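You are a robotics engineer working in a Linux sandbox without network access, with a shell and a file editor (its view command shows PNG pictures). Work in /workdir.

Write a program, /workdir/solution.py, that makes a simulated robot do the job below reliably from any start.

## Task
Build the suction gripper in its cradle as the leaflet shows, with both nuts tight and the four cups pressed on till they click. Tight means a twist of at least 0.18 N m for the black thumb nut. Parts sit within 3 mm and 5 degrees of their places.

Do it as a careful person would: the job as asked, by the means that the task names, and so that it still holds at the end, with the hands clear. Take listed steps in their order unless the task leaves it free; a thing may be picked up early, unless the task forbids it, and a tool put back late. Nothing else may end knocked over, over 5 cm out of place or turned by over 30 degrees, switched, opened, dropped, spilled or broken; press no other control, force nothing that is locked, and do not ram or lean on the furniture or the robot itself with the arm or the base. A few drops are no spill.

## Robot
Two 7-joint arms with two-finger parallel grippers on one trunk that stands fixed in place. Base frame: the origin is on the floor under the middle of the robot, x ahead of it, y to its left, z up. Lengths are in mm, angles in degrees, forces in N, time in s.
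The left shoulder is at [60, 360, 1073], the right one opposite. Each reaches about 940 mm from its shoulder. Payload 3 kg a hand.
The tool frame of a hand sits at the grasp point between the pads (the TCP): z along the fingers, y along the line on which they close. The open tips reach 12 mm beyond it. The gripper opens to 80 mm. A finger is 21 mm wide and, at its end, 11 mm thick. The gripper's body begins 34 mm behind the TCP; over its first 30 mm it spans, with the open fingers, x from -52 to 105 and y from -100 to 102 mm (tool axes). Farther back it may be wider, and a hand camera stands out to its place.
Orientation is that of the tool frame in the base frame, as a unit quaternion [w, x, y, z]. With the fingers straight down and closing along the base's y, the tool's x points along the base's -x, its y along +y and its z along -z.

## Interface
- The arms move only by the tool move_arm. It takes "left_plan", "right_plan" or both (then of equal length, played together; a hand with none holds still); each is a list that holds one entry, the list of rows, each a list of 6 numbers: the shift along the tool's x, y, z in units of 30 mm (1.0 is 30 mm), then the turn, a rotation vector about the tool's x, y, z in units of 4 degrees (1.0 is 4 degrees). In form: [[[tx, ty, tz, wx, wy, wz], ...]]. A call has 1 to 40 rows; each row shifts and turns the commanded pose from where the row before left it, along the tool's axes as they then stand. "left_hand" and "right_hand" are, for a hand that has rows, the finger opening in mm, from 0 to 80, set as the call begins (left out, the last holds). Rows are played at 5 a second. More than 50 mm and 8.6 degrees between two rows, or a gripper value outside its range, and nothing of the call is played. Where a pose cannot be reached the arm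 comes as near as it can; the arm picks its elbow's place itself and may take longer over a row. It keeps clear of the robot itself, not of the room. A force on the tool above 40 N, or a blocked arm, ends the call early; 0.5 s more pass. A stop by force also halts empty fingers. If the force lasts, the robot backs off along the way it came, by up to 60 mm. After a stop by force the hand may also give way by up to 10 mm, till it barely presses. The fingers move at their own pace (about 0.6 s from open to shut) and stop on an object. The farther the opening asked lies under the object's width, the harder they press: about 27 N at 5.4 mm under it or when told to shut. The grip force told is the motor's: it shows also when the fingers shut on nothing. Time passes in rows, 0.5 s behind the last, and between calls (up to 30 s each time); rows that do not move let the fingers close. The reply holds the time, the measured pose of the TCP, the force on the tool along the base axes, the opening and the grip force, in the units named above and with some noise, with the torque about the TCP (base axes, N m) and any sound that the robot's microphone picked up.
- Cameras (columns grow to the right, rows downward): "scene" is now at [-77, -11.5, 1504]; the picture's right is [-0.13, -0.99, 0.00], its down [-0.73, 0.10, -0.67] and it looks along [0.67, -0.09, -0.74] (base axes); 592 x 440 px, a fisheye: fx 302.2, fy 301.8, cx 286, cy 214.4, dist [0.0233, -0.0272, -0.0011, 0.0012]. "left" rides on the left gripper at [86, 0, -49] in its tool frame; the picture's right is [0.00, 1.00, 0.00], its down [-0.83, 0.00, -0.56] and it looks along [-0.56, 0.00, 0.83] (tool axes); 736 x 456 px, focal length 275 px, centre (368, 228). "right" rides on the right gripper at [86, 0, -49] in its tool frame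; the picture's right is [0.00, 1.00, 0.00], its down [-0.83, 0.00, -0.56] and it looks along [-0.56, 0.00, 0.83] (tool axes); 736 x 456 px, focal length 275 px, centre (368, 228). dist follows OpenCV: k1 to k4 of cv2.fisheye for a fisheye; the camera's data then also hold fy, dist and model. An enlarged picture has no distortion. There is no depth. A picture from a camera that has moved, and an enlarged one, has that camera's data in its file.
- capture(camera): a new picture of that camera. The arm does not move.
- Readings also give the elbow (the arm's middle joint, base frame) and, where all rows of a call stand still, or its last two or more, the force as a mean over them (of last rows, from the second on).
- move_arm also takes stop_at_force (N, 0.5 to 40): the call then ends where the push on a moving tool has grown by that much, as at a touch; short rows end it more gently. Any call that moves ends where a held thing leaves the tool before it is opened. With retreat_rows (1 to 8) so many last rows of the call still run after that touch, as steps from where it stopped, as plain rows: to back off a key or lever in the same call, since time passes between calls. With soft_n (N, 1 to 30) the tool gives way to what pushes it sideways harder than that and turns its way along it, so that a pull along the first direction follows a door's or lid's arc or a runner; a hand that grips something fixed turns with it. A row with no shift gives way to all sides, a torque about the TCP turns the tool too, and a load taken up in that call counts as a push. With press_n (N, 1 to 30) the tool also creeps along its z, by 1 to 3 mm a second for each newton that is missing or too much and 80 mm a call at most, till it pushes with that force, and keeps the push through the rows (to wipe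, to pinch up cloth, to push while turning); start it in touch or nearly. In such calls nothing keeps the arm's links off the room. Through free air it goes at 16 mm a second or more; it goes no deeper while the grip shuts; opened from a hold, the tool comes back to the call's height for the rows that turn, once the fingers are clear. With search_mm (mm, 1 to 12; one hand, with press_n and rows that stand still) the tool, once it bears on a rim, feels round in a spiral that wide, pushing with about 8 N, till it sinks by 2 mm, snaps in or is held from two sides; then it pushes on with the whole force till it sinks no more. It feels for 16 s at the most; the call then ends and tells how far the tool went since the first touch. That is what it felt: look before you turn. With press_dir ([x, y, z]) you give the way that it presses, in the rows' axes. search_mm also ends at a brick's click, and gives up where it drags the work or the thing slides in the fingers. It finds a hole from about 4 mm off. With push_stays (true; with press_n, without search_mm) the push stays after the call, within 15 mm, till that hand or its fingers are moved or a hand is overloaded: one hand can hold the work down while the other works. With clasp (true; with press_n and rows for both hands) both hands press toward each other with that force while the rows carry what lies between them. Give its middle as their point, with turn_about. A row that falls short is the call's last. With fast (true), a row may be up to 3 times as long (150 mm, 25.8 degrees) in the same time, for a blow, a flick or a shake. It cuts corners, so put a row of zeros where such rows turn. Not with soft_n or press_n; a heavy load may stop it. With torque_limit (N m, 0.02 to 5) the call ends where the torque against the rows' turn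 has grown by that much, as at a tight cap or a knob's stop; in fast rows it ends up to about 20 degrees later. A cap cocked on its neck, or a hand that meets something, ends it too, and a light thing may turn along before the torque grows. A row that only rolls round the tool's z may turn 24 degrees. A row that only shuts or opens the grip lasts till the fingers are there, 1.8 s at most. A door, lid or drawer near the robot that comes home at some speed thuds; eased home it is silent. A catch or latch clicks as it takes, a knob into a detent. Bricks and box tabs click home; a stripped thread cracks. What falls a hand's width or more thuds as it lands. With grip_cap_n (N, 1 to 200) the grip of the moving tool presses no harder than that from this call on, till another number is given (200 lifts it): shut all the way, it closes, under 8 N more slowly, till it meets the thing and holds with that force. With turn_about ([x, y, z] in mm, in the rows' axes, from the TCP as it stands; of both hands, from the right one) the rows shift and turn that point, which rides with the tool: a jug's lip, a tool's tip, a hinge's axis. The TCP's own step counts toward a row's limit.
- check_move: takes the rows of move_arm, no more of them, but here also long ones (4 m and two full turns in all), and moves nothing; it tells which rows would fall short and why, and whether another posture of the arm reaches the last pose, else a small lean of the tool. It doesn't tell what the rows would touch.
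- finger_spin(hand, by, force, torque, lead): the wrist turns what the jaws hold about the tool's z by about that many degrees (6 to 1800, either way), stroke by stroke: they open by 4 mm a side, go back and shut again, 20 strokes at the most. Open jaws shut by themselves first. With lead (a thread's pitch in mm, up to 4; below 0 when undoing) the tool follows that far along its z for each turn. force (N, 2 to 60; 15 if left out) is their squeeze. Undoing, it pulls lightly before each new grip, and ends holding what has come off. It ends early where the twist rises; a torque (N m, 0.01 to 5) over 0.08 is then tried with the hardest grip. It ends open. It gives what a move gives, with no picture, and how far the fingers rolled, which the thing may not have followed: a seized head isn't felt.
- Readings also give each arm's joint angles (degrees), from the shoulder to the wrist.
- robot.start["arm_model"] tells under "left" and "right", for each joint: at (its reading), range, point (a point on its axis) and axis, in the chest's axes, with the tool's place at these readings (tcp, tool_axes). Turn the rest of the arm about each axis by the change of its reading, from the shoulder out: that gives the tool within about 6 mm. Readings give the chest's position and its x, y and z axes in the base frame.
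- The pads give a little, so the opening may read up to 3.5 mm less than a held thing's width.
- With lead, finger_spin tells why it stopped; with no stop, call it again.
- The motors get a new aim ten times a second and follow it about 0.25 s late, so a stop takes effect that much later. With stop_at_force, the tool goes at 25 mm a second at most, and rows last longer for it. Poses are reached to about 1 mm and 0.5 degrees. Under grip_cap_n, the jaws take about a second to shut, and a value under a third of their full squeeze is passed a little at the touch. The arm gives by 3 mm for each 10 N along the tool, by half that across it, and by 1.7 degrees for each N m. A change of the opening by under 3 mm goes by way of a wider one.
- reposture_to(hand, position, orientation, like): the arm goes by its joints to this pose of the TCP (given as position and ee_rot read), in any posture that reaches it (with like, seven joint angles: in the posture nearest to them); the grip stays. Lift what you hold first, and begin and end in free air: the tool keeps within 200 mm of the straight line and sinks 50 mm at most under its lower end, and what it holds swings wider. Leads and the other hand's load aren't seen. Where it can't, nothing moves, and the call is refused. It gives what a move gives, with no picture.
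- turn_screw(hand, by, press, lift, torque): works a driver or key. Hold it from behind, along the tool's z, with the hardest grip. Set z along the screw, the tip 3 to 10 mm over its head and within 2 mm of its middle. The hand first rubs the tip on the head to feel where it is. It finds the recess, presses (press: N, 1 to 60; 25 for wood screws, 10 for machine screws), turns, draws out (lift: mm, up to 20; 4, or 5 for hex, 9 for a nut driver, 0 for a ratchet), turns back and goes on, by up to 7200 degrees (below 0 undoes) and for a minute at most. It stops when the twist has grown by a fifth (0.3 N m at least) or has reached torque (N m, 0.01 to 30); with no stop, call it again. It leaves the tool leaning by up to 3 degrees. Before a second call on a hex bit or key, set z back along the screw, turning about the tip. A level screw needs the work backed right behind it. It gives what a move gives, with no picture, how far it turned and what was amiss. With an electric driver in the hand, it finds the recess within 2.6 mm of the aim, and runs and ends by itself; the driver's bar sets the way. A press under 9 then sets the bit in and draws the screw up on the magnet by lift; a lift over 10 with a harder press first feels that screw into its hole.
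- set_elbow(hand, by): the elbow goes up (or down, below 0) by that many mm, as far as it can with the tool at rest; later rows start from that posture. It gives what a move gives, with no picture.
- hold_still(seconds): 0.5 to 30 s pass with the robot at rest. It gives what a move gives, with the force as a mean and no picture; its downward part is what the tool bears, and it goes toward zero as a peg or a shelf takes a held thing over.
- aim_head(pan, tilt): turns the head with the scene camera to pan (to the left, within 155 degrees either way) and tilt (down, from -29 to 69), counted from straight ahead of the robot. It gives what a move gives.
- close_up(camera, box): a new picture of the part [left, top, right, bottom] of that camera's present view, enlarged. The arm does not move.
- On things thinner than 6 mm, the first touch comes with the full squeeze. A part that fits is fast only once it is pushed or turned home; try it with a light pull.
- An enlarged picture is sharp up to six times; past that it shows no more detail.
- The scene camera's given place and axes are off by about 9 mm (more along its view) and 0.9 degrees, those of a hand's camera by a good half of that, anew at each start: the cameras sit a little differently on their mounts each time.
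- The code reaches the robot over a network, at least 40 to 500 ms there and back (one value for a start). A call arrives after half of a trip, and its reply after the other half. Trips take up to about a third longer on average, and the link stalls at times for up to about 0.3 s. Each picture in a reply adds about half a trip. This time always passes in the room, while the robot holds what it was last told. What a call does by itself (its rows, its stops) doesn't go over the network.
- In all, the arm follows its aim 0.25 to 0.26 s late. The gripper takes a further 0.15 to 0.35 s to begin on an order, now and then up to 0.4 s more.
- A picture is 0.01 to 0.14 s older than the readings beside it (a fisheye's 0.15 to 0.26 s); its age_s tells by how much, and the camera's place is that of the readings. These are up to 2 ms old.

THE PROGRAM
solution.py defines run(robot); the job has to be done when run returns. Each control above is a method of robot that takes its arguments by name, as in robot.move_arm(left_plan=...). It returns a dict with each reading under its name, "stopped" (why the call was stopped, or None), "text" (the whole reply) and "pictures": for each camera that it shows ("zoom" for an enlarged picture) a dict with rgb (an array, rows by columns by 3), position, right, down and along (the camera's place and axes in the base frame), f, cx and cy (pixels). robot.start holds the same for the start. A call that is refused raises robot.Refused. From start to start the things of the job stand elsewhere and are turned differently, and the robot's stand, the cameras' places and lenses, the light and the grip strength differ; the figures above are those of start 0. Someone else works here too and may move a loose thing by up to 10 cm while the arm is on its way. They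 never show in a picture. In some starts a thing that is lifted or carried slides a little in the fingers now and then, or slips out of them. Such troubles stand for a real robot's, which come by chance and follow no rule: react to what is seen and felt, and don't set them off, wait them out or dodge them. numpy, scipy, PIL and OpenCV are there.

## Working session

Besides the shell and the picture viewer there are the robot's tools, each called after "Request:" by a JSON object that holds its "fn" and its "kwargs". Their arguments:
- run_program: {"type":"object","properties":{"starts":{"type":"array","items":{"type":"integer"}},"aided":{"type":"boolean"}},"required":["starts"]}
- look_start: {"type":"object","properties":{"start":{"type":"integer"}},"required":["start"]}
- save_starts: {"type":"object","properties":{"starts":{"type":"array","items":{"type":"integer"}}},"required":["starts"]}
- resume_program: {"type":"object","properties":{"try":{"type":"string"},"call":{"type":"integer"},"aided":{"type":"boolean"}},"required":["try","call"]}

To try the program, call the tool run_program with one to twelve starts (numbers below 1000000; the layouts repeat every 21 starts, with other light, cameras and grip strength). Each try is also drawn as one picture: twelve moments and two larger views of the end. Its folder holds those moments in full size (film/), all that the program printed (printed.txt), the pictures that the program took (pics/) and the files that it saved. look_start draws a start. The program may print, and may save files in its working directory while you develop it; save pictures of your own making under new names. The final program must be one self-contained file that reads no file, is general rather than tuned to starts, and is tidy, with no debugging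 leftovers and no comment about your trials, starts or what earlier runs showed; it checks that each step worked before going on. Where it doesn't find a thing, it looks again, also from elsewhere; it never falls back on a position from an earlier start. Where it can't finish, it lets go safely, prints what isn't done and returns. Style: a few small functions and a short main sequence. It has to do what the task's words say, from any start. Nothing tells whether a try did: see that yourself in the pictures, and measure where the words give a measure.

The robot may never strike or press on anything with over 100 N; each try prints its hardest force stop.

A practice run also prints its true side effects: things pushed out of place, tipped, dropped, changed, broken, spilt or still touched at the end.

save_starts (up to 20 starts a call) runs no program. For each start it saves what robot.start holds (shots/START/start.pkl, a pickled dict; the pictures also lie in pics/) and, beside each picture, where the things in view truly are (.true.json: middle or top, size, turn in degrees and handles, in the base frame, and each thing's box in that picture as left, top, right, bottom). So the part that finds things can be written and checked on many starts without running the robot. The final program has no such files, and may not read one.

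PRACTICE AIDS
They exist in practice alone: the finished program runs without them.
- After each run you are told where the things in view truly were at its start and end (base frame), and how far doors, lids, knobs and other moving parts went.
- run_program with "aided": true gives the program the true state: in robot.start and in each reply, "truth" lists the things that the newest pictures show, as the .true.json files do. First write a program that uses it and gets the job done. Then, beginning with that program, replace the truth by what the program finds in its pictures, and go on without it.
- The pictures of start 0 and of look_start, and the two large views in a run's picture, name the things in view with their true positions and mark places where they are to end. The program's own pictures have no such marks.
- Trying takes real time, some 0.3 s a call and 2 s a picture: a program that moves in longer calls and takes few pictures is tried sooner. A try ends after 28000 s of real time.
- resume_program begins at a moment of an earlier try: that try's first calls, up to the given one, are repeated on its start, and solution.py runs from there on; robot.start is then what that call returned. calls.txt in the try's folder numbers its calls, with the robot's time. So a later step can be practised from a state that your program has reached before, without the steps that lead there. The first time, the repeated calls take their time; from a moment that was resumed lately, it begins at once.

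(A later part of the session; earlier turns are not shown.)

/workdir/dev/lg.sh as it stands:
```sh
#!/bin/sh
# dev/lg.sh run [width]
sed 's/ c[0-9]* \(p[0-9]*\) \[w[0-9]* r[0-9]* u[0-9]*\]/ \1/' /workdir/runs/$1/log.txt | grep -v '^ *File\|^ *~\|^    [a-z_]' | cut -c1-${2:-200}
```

Request:
{"fn": "run_program", "kwargs": {"starts": [0,5,6,8,12,19,1,2,4,9,11,14], "aided": true}}

```text
start 0: the program ran to its end; ended at 1390 s after 394 calls; force stops 0; side effects: none; picture: runs/019_start0/film.png
truly, at the start (base frame, mm): cup bar middle [674.0, 289.0, 760.0], turned -48.0 degrees; white sleeve middle [596.0, 99.0, 749.0], turned -114.0 degrees; white sleeve middle [561.0, -239.0, 749.0], turned -101.0 degrees; cup bar middle [660.0, -579.0, 760.0], turned 169.0 degrees; white sleeve middle [844.0, -15.0, 749.0], turned -55.0 degrees; white sleeve middle [563.0, 14.0, 749.0], turned 140.0 degrees; black thumb nut middle [698.0, 34.0, 748.0], turned 146.0 degrees; orange suction cup middle [891.0, -334.0, 756.0], turned 157.0 degrees; orange suction cup middle [624.0, -388.0, 756.0], turned 30.0 degrees; black thumb nut middle [673.0, -308.0, 748.0], turned -85.0 degrees; orange suction cup middle [601.0, -481.0, 756.0], turned -65.0 degrees; orange suction cup middle [709.0, -336.0, 753.0], turned 9.0 degrees
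truly, at the end (base frame, mm): cup bar middle [713.0, -50.0, 804.0], turned 90.0 degrees; white sleeve middle [774.0, -207.0, 805.0], turned -143.0 degrees; white sleeve middle [654.0, -206.0, 805.0], turned -100.0 degrees; cup bar middle [714.0, -207.0, 804.0], turned 90.0 degrees; white sleeve middle [773.0, -51.0, 805.0], turned -24.0 degrees; white sleeve middle [653.0, -50.0, 805.0], turned 138.0 degrees; black thumb nut middle [714.0, -50.0, 804.0], turned 121.0 degrees; orange suction cup middle [773.0, -51.0, 830.0], turned -142.0 degrees; orange suction cup middle [774.0, -207.0, 830.0], turned 45.0 degrees; black thumb nut middle [714.0, -206.0, 804.0], turned -110.0 degrees; orange suction cup middle [653.0, -50.0, 830.0], turned -20.0 degrees; orange suction cup middle [654.0, -207.0, 830.0], turned 81.0 degrees
1385 c393 p130 [w1913 r1618 u136] The suction gripper is built.

start 5: the program ran to its end; ended at 2704 s after 832 calls; force stops 0; side effects: none; picture: runs/019_start5/film.png
truly, at the start (base frame, mm): cup bar middle [657.0, 191.0, 760.0], turned -112.0 degrees; white sleeve middle [903.0, 151.0, 749.0], turned 5.0 degrees; white sleeve middle [764.0, 128.0, 749.0], turned 57.0 degrees; cup bar middle [631.0, -182.0, 760.0], turned -162.0 degrees; white sleeve middle [612.0, -48.0, 749.0], turned -132.0 degrees; white sleeve middle [847.0, 343.0, 749.0], turned -110.0 degrees; black thumb nut middle [639.0, 345.0, 748.0], turned 103.0 degrees; orange suction cup middle [753.0, -227.0, 756.0], turned 92.0 degrees; orange suction cup middle [926.0, -397.0, 756.0], turned -138.0 degrees; black thumb nut middle [691.0, -437.0, 748.0], turned 27.0 degrees; orange suction cup middle [895.0, -197.0, 756.0], turned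 89.0 degrees; orange suction cup middle [705.0, -363.0, 756.0], turned 133.0 degrees; gripper beam middle [749.0, -23.0, 775.0], turned -90.0 degrees
truly, at the end (base frame, mm): cup bar middle [748.0, 54.0, 804.0], turned -91.0 degrees; white sleeve middle [689.0, -100.0, 805.0], turned 65.0 degrees; white sleeve middle [807.0, 54.0, 805.0], turned 103.0 degrees; cup bar middle [748.0, -102.0, 804.0], turned 89.0 degrees; white sleeve middle [688.0, 55.0, 805.0], turned -132.0 degrees; white sleeve middle [808.0, -102.0, 805.0], turned 174.0 degrees; black thumb nut middle [749.0, 54.0, 804.0], turned 48.0 degrees; orange suction cup middle [688.0, -101.0, 830.0], turned 77.0 degrees; orange suction cup middle [808.0, -103.0, 830.0], turned -86.0 degrees; orange suction cup middle [635.0, -513.0, 756.0], turned -28.0 degrees; orange suction cup middle [688.0, 55.0, 830.0], turned 164.0 degrees
("RESURVEY" in l for l in _lines) > 2: raise SystemError("debug cap")
                                                                            ^^^^^^^^^^^^^^^^^^^^^^^^^^^^^^
SystemError: debug cap

start 6: the program ran to its end; ended at 1709 s after 485 calls; force stops 0; side effects: none; picture: runs/019_start6/film.png
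truly, at the start (base frame, mm): cup bar middle [663.0, 247.0, 760.0], turned 45.0 degrees; white sleeve middle [847.0, 167.0, 747.0], turned -63.0 degrees; white sleeve middle [612.0, 225.0, 749.0], turned -86.0 degrees; cup bar middle [666.0, -143.0, 760.0], turned -99.0 degrees; white sleeve middle [677.0, 146.0, 757.0], turned 157.0 degrees; white sleeve middle [762.0, 406.0, 749.0], turned -35.0 degrees; black thumb nut middle [610.0, -53.0, 748.0], turned 125.0 degrees; orange suction cup middle [757.0, -378.0, 756.0], turned -177.0 degrees; orange suction cup middle [819.0, -224.0, 764.0], turned 93.0 degrees; black thumb nut middle [631.0, 184.0, 748.0], turned -44.0 degrees; orange suction cup middle [650.0, -264.0, 756.0], turned -121.0 degrees; orange suction cup middle [663.0, -346.0, 756.0], turned 68.0 degrees; gripper beam middle [749.0, 47.0, 775.0], turned -90.0 degrees
truly, at the end (base frame, mm): cup bar middle [749.0, 125.0, 804.0], turned 91.0 degrees; white sleeve middle [689.0, -29.0, 805.0], turned 82.0 degrees; white sleeve middle [690.0, 125.0, 805.0], turned -85.0 degrees; cup bar middle [749.0, -31.0, 804.0], turned -90.0 degrees; white sleeve middle [810.0, 126.0, 805.0], turned 156.0 degrees; white sleeve middle [809.0, -31.0, 805.0], turned 35.0 degrees; black thumb nut middle [749.0, -31.0, 804.0], turned 128.0 degrees; orange suction cup middle [809.0, 126.0, 830.0], turned -134.0 degrees; orange suction cup middle [689.0, -30.0, 830.0], turned 108.0 degrees; black thumb nut middle [749.0, 125.0, 804.0], turned -108.0 degrees; orange suction cup middle [689.0, 124.0, 830.0], turned -91.0 degrees; orange suction cup middle [809.0, -31.0, 830.0], turned 53.0 degrees
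1703 c484 p157 [w2244 r1904 u178] The suction gripper is built.

start 8: the program ran to its end; ended at 1450 s after 384 calls; force stops 0; side effects: none; picture: runs/019_start8/film.png
truly, at the start (base frame, mm): cup bar middle [621.0, 141.0, 760.0], turned 140.0 degrees; white sleeve middle [615.0, 44.0, 749.0], turned 31.0 degrees; white sleeve middle [848.0, 317.0, 749.0], turned 128.0 degrees; cup bar middle [623.0, -246.0, 760.0], turned -109.0 degrees; white sleeve middle [724.0, 108.0, 749.0], turned -158.0 degrees; white sleeve middle [571.0, 173.0, 749.0], turned 83.0 degrees; black thumb nut middle [641.0, 275.0, 748.0], turned 82.0 degrees; orange suction cup middle [602.0, -401.0, 756.0], turned -20.0 degrees; orange suction cup middle [816.0, -213.0, 756.0], turned 88.0 degrees; black thumb nut middle [919.0, -389.0, 748.0], turned 13.0 degrees; orange suction cup middle [743.0, -440.0, 756.0], turned -98.0 degrees; orange suction cup middle [878.0, -257.0, 756.0], turned -35.0 degrees; gripper beam middle [714.0, -59.0, 775.0], turned -90.0 degrees
truly, at the end (base frame, mm): cup bar middle [714.0, 19.0, 804.0], turned 90.0 degrees; white sleeve middle [773.0, -138.0, 805.0], turned 88.0 degrees; white sleeve middle [774.0, 19.0, 805.0], turned 97.0 degrees; cup bar middle [713.0, -137.0, 804.0], turned -90.0 degrees; white sleeve middle [654.0, 19.0, 805.0], turned -159.0 degrees; white sleeve middle [654.0, -137.0, 805.0], turned 52.0 degrees; black thumb nut middle [714.0, 19.0, 804.0], turned 38.0 degrees; orange suction cup middle [653.0, -137.0, 830.0], turned -5.0 degrees; orange suction cup middle [773.0, -138.0, 830.0], turned 57.0 degrees; black thumb nut middle [713.0, -137.0, 804.0], turned 37.0 degrees; orange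 suction cup middle [654.0, 19.0, 830.0], turned -68.0 degrees; orange suction cup middle [774.0, 19.0, 830.0], turned 9.0 degrees
1444 c383 p127 [w1929 r1645 u133] The suction gripper is built.

start 12: the program ran to its end; ended at 1471 s after 465 calls; force stops 0; side effects: none; picture: runs/019_start12/film.png
truly, at the start (base frame, mm): cup bar middle [655.0, 440.0, 760.0], turned 31.0 degrees; white sleeve middle [549.0, 227.0, 749.0], turned -67.0 degrees; white sleeve middle [612.0, 176.0, 749.0], turned 164.0 degrees; cup bar middle [741.0, -113.0, 760.0], turned -72.0 degrees; white sleeve middle [781.0, 370.0, 757.0], turned -75.0 degrees; white sleeve middle [718.0, 241.0, 749.0], turned 18.0 degrees; black thumb nut middle [622.0, 270.0, 748.0], turned 117.0 degrees; orange suction cup middle [931.0, -205.0, 756.0], turned 126.0 degrees; orange suction cup middle [586.0, -58.0, 756.0], turned 172.0 degrees; black thumb nut middle [607.0, -207.0, 748.0], turned -84.0 degrees; orange suction cup middle [883.0, -122.0, 756.0], turned 49.0 degrees; orange suction cup middle [599.0, -301.0, 756.0], turned 75.0 degrees; gripper beam middle [714.0, 83.0, 775.0], turned -90.0 degrees
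truly, at the end (base frame, mm): cup bar middle [712.0, 160.0, 804.0], turned 90.0 degrees; white sleeve middle [653.0, 159.0, 805.0], turned -68.0 degrees; white sleeve middle [774.0, 4.0, 805.0], turned 150.0 degrees; cup bar middle [714.0, 4.0, 804.0], turned 90.0 degrees; white sleeve middle [654.0, 4.0, 805.0], turned -136.0 degrees; white sleeve middle [772.0, 161.0, 805.0], turned 49.0 degrees; black thumb nut middle [713.0, 160.0, 804.0], turned 90.0 degrees; orange suction cup middle [774.0, 4.0, 830.0], turned 50.0 degrees; orange suction cup middle [654.0, 5.0, 830.0], turned 173.0 degrees; black thumb nut middle [714.0, 4.0, 804.0], turned -95.0 degrees; orange suction cup middle [929.0, -34.0, 756.0], turned -104.0 degrees; orange suction cup middle [652.0, 160.0, 830.0], turned 121.0 degrees
1463 c464 p169 [w2041 r1732 u158] Not finished: no cup was found within reach.

start 19: the program ran to its end; ended at 1098 s after 359 calls; force stops 0; side effects: none; picture: runs/019_start19/film.png
truly, at the start (base frame, mm): cup bar middle [790.0, 277.0, 760.0], turned 94.0 degrees; white sleeve middle [620.0, 340.0, 749.0], turned -76.0 degrees; white sleeve middle [700.0, 364.0, 749.0], turned -29.0 degrees; cup bar middle [642.0, -329.0, 760.0], turned -112.0 degrees; white sleeve middle [697.0, 424.0, 749.0], turned -42.0 degrees; white sleeve middle [594.0, 286.0, 749.0], turned 151.0 degrees; black thumb nut middle [651.0, 248.0, 748.0], turned -30.0 degrees; orange suction cup middle [789.0, -32.0, 764.0], turned 42.0 degrees; orange suction cup middle [564.0, -50.0, 756.0], turned -116.0 degrees; black thumb nut middle [584.0, -222.0, 748.0], turned 180.0 degrees; orange suction cup middle [612.0, -4.0, 756.0], turned -85.0 degrees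; orange suction cup middle [901.0, -120.0, 756.0], turned -83.0 degrees; gripper beam middle [714.0, 83.0, 775.0], turned -90.0 degrees
truly, at the end (base frame, mm): cup bar middle [713.0, 161.0, 804.0], turned 91.0 degrees; white sleeve middle [620.0, 340.0, 749.0], turned -76.0 degrees; white sleeve middle [700.0, 364.0, 749.0], turned -29.0 degrees; cup bar middle [715.0, 5.0, 804.0], turned -89.0 degrees; white sleeve middle [697.0, 424.0, 749.0], turned -42.0 degrees; white sleeve middle [594.0, 286.0, 749.0], turned 151.0 degrees; black thumb nut middle [713.0, 161.0, 804.0], turned -55.0 degrees; orange suction cup middle [708.0, -80.0, 756.0], turned 27.0 degrees; orange suction cup middle [564.0, -50.0, 756.0], turned -116.0 degrees; black thumb nut middle [963.0, 271.0, 756.0], turned -115.0 degrees; orange suction cup middle [564.0, 64.0, 756.0], turned -39.0 degrees; orange suction cup middle [636.0, -104.0, 756.0], turned 173.0 degrees; gripper beam middle [714.0, 83.0, 775.0], turned -90.0 degrees
("RESURVEY" in l for l in _lines) > 2: raise SystemError("debug cap")
                                                                            ^^^^^^^^^^^^^^^^^^^^^^^^^^^^^^
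SystemError: debug cap

start 1: the program ran to its end; ended at 1448 s after 404 calls; force stops 0; side effects: none; picture: runs/019_start1/film.png
truly, at the start (base frame, mm): cup bar middle [654.0, 284.0, 760.0], turned -33.0 degrees; white sleeve middle [756.0, 232.0, 749.0], turned -132.0 degrees; white sleeve middle [789.0, 335.0, 757.0], turned 117.0 degrees; cup bar middle [680.0, -96.0, 760.0], turned -89.0 degrees; white sleeve middle [599.0, 34.0, 749.0], turned 48.0 degrees; white sleeve middle [633.0, 437.0, 749.0], turned 156.0 degrees; black thumb nut middle [612.0, 333.0, 748.0], turned -168.0 degrees; orange suction cup middle [875.0, -304.0, 756.0], turned 3.0 degrees; orange suction cup middle [885.0, -171.0, 756.0], turned -5.0 degrees; black thumb nut middle [623.0, -230.0, 748.0], turned -65.0 degrees; orange suction cup middle [702.0, -305.0, 756.0], turned -87.0 degrees; orange suction cup middle [855.0, -89.0, 756.0], turned -85.0 degrees; gripper beam middle [714.0, 83.0, 775.0], turned -90.0 degrees
truly, at the end (base frame, mm): cup bar middle [715.0, 160.0, 804.0], turned 89.0 degrees; white sleeve middle [773.0, 4.0, 805.0], turned -117.0 degrees; white sleeve middle [775.0, 159.0, 805.0], turned 56.0 degrees; cup bar middle [713.0, 4.0, 804.0], turned 90.0 degrees; white sleeve middle [653.0, 5.0, 805.0], turned -12.0 degrees; white sleeve middle [655.0, 161.0, 805.0], turned 126.0 degrees; black thumb nut middle [714.0, 160.0, 804.0], turned 154.0 degrees; orange suction cup middle [773.0, 4.0, 830.0], turned 63.0 degrees; orange suction cup middle [775.0, 159.0, 830.0], turned 85.0 degrees; black thumb nut middle [713.0, 4.0, 804.0], turned -118.0 degrees; orange suction cup middle [653.0, 5.0, 830.0], turned -56.0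 degrees; orange suction cup middle [655.0, 161.0, 830.0], turned -25.0 degrees
1444 c403 p130 [w1962 r1631 u136] The suction gripper is built.

start 2: the program ran to its end; ended at 1480 s after 467 calls; force stops 0; side effects: none; picture: runs/019_start2/film.png
truly, at the start (base frame, mm): cup bar middle [643.0, 253.0, 760.0], turned -147.0 degrees; white sleeve middle [599.0, 43.0, 749.0], turned 121.0 degrees; white sleeve middle [785.0, 205.0, 757.0], turned -133.0 degrees; cup bar middle [649.0, -239.0, 760.0], turned -83.0 degrees; white sleeve middle [600.0, 194.0, 749.0], turned -91.0 degrees; white sleeve middle [828.0, 194.0, 757.0], turned 147.0 degrees; black thumb nut middle [620.0, 87.0, 748.0], turned -55.0 degrees; orange suction cup middle [561.0, -366.0, 756.0], turned 87.0 degrees; orange suction cup middle [561.0, -111.0, 756.0], turned -90.0 degrees; black thumb nut middle [718.0, -465.0, 748.0], turned 86.0 degrees; orange suction cup middle [842.0, -229.0, 756.0], turned -161.0 degrees; orange suction cup middle [675.0, -405.0, 756.0], turned 78.0 degrees; gripper beam middle [714.0, -59.0, 775.0], turned -90.0 degrees
truly, at the end (base frame, mm): cup bar middle [713.0, 19.0, 804.0], turned -90.0 degrees; white sleeve middle [773.0, -137.0, 805.0], turned 166.0 degrees; white sleeve middle [774.0, 19.0, 805.0], turned -148.0 degrees; cup bar middle [713.0, -137.0, 804.0], turned -91.0 degrees; white sleeve middle [654.0, 20.0, 805.0], turned -104.0 degrees; white sleeve middle [654.0, -136.0, 805.0], turned 147.0 degrees; black thumb nut middle [714.0, 19.0, 804.0], turned -82.0 degrees; orange suction cup middle [653.0, 19.0, 830.0], turned 117.0 degrees; orange suction cup middle [653.0, -136.0, 830.0], turned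 -120.0 degrees; black thumb nut middle [713.0, -137.0, 804.0], turned 92.0 degrees; orange suction cup middle [798.0, -270.0, 761.0], turned 128.0 degrees; orange suction cup middle [773.0, -137.0, 830.0], turned 92.0 degrees
1475 c466 p172 [w2035 r1743 u140] Not finished: no cup was found within reach.

start 4: the program ran to its end; ended at 1353 s after 385 calls; force stops 0; side effects: none; picture: runs/019_start4/film.png
truly, at the start (base frame, mm): cup bar middle [645.0, 263.0, 760.0], turned 51.0 degrees; white sleeve middle [781.0, 249.0, 757.0], turned -33.0 degrees; white sleeve middle [828.0, 123.0, 749.0], turned -93.0 degrees; cup bar middle [647.0, -177.0, 760.0], turned -97.0 degrees; white sleeve middle [559.0, 269.0, 749.0], turned -131.0 degrees; white sleeve middle [709.0, 369.0, 749.0], turned -103.0 degrees; black thumb nut middle [646.0, 163.0, 748.0], turned 5.0 degrees; orange suction cup middle [860.0, -152.0, 756.0], turned -53.0 degrees; orange suction cup middle [580.0, -60.0, 756.0], turned 158.0 degrees; black thumb nut middle [793.0, -382.0, 748.0], turned 105.0 degrees; orange suction cup middle [740.0, -247.0, 764.0], turned -72.0 degrees; orange suction cup middle [653.0, -360.0, 756.0], turned -1.0 degrees; gripper beam middle [714.0, 12.0, 775.0], turned -90.0 degrees
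truly, at the end (base frame, mm): cup bar middle [714.0, 90.0, 804.0], turned 90.0 degrees; white sleeve middle [774.0, 90.0, 805.0], turned -108.0 degrees; white sleeve middle [774.0, -67.0, 805.0], turned -49.0 degrees; cup bar middle [714.0, -66.0, 804.0], turned -91.0 degrees; white sleeve middle [654.0, 90.0, 805.0], turned -145.0 degrees; white sleeve middle [654.0, -66.0, 805.0], turned -133.0 degrees; black thumb nut middle [714.0, 90.0, 804.0], turned -22.0 degrees; orange suction cup middle [774.0, 90.0, 830.0], turned 8.0 degrees; orange suction cup middle [654.0, -66.0, 830.0], turned 114.0 degrees; black thumb nut middle [713.0, -66.0, 804.0], turned 108.0 degrees; orange suction cup middle [774.0, -67.0, 830.0], turned -73.0 degrees; orange suction cup middle [654.0, 90.0, 830.0], turned 29.0 degrees
1347 c384 p131 [w1885 r1570 u134] The suction gripper is built.

start 9: the program ran to its end; ended at 1428 s after 401 calls; force stops 0; side effects: none; picture: runs/019_start9/film.png
truly, at the start (base frame, mm): cup bar middle [616.0, 369.0, 760.0], turned -130.0 degrees; white sleeve middle [814.0, 200.0, 749.0], turned -32.0 degrees; white sleeve middle [711.0, 445.0, 749.0], turned 119.0 degrees; cup bar middle [582.0, -140.0, 760.0], turned 177.0 degrees; white sleeve middle [661.0, 187.0, 749.0], turned 179.0 degrees; white sleeve middle [567.0, 102.0, 749.0], turned 171.0 degrees; black thumb nut middle [871.0, 338.0, 748.0], turned -152.0 degrees; orange suction cup middle [679.0, -328.0, 756.0], turned -111.0 degrees; orange suction cup middle [786.0, -243.0, 764.0], turned 85.0 degrees; black thumb nut middle [604.0, -306.0, 748.0], turned -30.0 degrees; orange suction cup middle [899.0, -277.0, 756.0], turned 95.0 degrees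; orange suction cup middle [717.0, -445.0, 756.0], turned -44.0 degrees; gripper beam middle [714.0, 12.0, 775.0], turned -90.0 degrees
truly, at the end (base frame, mm): cup bar middle [713.0, 90.0, 804.0], turned -90.0 degrees; white sleeve middle [773.0, 91.0, 805.0], turned -2.0 degrees; white sleeve middle [773.0, -66.0, 805.0], turned 102.0 degrees; cup bar middle [714.0, -66.0, 804.0], turned 90.0 degrees; white sleeve middle [654.0, 89.0, 805.0], turned 163.0 degrees; white sleeve middle [654.0, -65.0, 805.0], turned 140.0 degrees; black thumb nut middle [713.0, 90.0, 804.0], turned 122.0 degrees; orange suction cup middle [654.0, -66.0, 830.0], turned -81.0 degrees; orange suction cup middle [774.0, -65.0, 830.0], turned 100.0 degrees; black thumb nut middle [714.0, -66.0, 804.0], turned -25.0 degrees; orange suction cup middle [773.0, 90.0, 830.0], turned 124.0 degrees; orange suction cup middle [653.0, 90.0, 830.0], turned -14.0 degrees
1422 c400 p134 [w1957 r1672 u133] The suction gripper is built.

start 11: the program ran to its end; ended at 1499 s after 396 calls; force stops 0; side effects: none; picture: runs/019_start11/film.png
truly, at the start (base frame, mm): cup bar middle [666.0, 160.0, 760.0], turned 59.0 degrees; white sleeve middle [667.0, 297.0, 749.0], turned 121.0 degrees; white sleeve middle [894.0, 298.0, 749.0], turned 155.0 degrees; cup bar middle [625.0, -219.0, 760.0], turned 107.0 degrees; white sleeve middle [590.0, 43.0, 749.0], turned -60.0 degrees; white sleeve middle [672.0, 244.0, 749.0], turned -14.0 degrees; black thumb nut middle [553.0, 14.0, 748.0], turned 78.0 degrees; orange suction cup middle [754.0, -236.0, 756.0], turned 7.0 degrees; orange suction cup middle [900.0, -371.0, 756.0], turned -49.0 degrees; black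 thumb nut middle [848.0, -247.0, 748.0], turned 48.0 degrees; orange suction cup middle [648.0, -387.0, 756.0], turned -126.0 degrees; orange suction cup middle [714.0, -446.0, 756.0], turned 147.0 degrees; gripper beam middle [714.0, -59.0, 775.0], turned -90.0 degrees
truly, at the end (base frame, mm): cup bar middle [714.0, 20.0, 804.0], turned 90.0 degrees; white sleeve middle [655.0, -136.0, 805.0], turned 76.0 degrees; white sleeve middle [774.0, 20.0, 805.0], turned 95.0 degrees; cup bar middle [714.0, -136.0, 804.0], turned 90.0 degrees; white sleeve middle [775.0, -136.0, 805.0], turned -135.0 degrees; white sleeve middle [655.0, 20.0, 805.0], turned -30.0 degrees; black thumb nut middle [714.0, 20.0, 804.0], turned 82.0 degrees; orange suction cup middle [774.0, -136.0, 830.0], turned -8.0 degrees; orange suction cup middle [774.0, 20.0, 830.0], turned 27.0 degrees; black thumb nut middle [714.0, -136.0, 804.0], turned 39.0 degrees; orange suction cup middle [654.0, -136.0, 830.0], turned -110.0 degrees; orange suction cup middle [654.0, 20.0, 830.0], turned -167.0 degrees
1493 c395 p134 [w1969 r1662 u134] The suction gripper is built.

start 14: the program ran to its end; ended at 1427 s after 395 calls; force stops 0; side effects: none; picture: runs/019_start14/film.png
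truly, at the start (base frame, mm): cup bar middle [561.0, 193.0, 760.0], turned -168.0 degrees; white sleeve middle [715.0, 200.0, 749.0], turned -1.0 degrees; white sleeve middle [770.0, 122.0, 757.0], turned -103.0 degrees; cup bar middle [599.0, -116.0, 760.0], turned 34.0 degrees; white sleeve middle [795.0, 288.0, 757.0], turned 80.0 degrees; white sleeve middle [686.0, 169.0, 749.0], turned -34.0 degrees; black thumb nut middle [587.0, 344.0, 748.0], turned -63.0 degrees; orange suction cup middle [694.0, -248.0, 756.0], turned -4.0 degrees; orange suction cup middle [871.0, -314.0, 756.0], turned -152.0 degrees; black thumb nut middle [596.0, -220.0, 748.0], turned 56.0 degrees; orange suction cup middle [629.0, -390.0, 756.0], turned 4.0 degrees; orange suction cup middle [837.0, -131.0, 756.0], turned 47.0 degrees; gripper beam middle [714.0, 12.0, 775.0], turned -90.0 degrees
truly, at the end (base frame, mm): cup bar middle [715.0, 90.0, 804.0], turned -91.0 degrees; white sleeve middle [775.0, 89.0, 805.0], turned 29.0 degrees; white sleeve middle [653.0, -65.0, 805.0], turned 108.0 degrees; cup bar middle [714.0, -66.0, 804.0], turned 89.0 degrees; white sleeve middle [774.0, -67.0, 805.0], turned 140.0 degrees; white sleeve middle [655.0, 91.0, 805.0], turned -3.0 degrees; black thumb nut middle [714.0, 90.0, 804.0], turned -106.0 degrees; orange suction cup middle [654.0, -65.0, 830.0], turned 11.0 degrees; orange suction cup middle [655.0, 92.0, 830.0], turned -92.0 degrees; black thumb nut middle [713.0, -66.0, 804.0], turned 28.0 degrees; orange suction cup middle [774.0, -67.0, 830.0], turned 19.0 degrees; orange suction cup middle [775.0, 89.0, 830.0], turned 2.0 degrees
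1421 c394 p134 [w1961 r1645 u140] The suction gripper is built.
```

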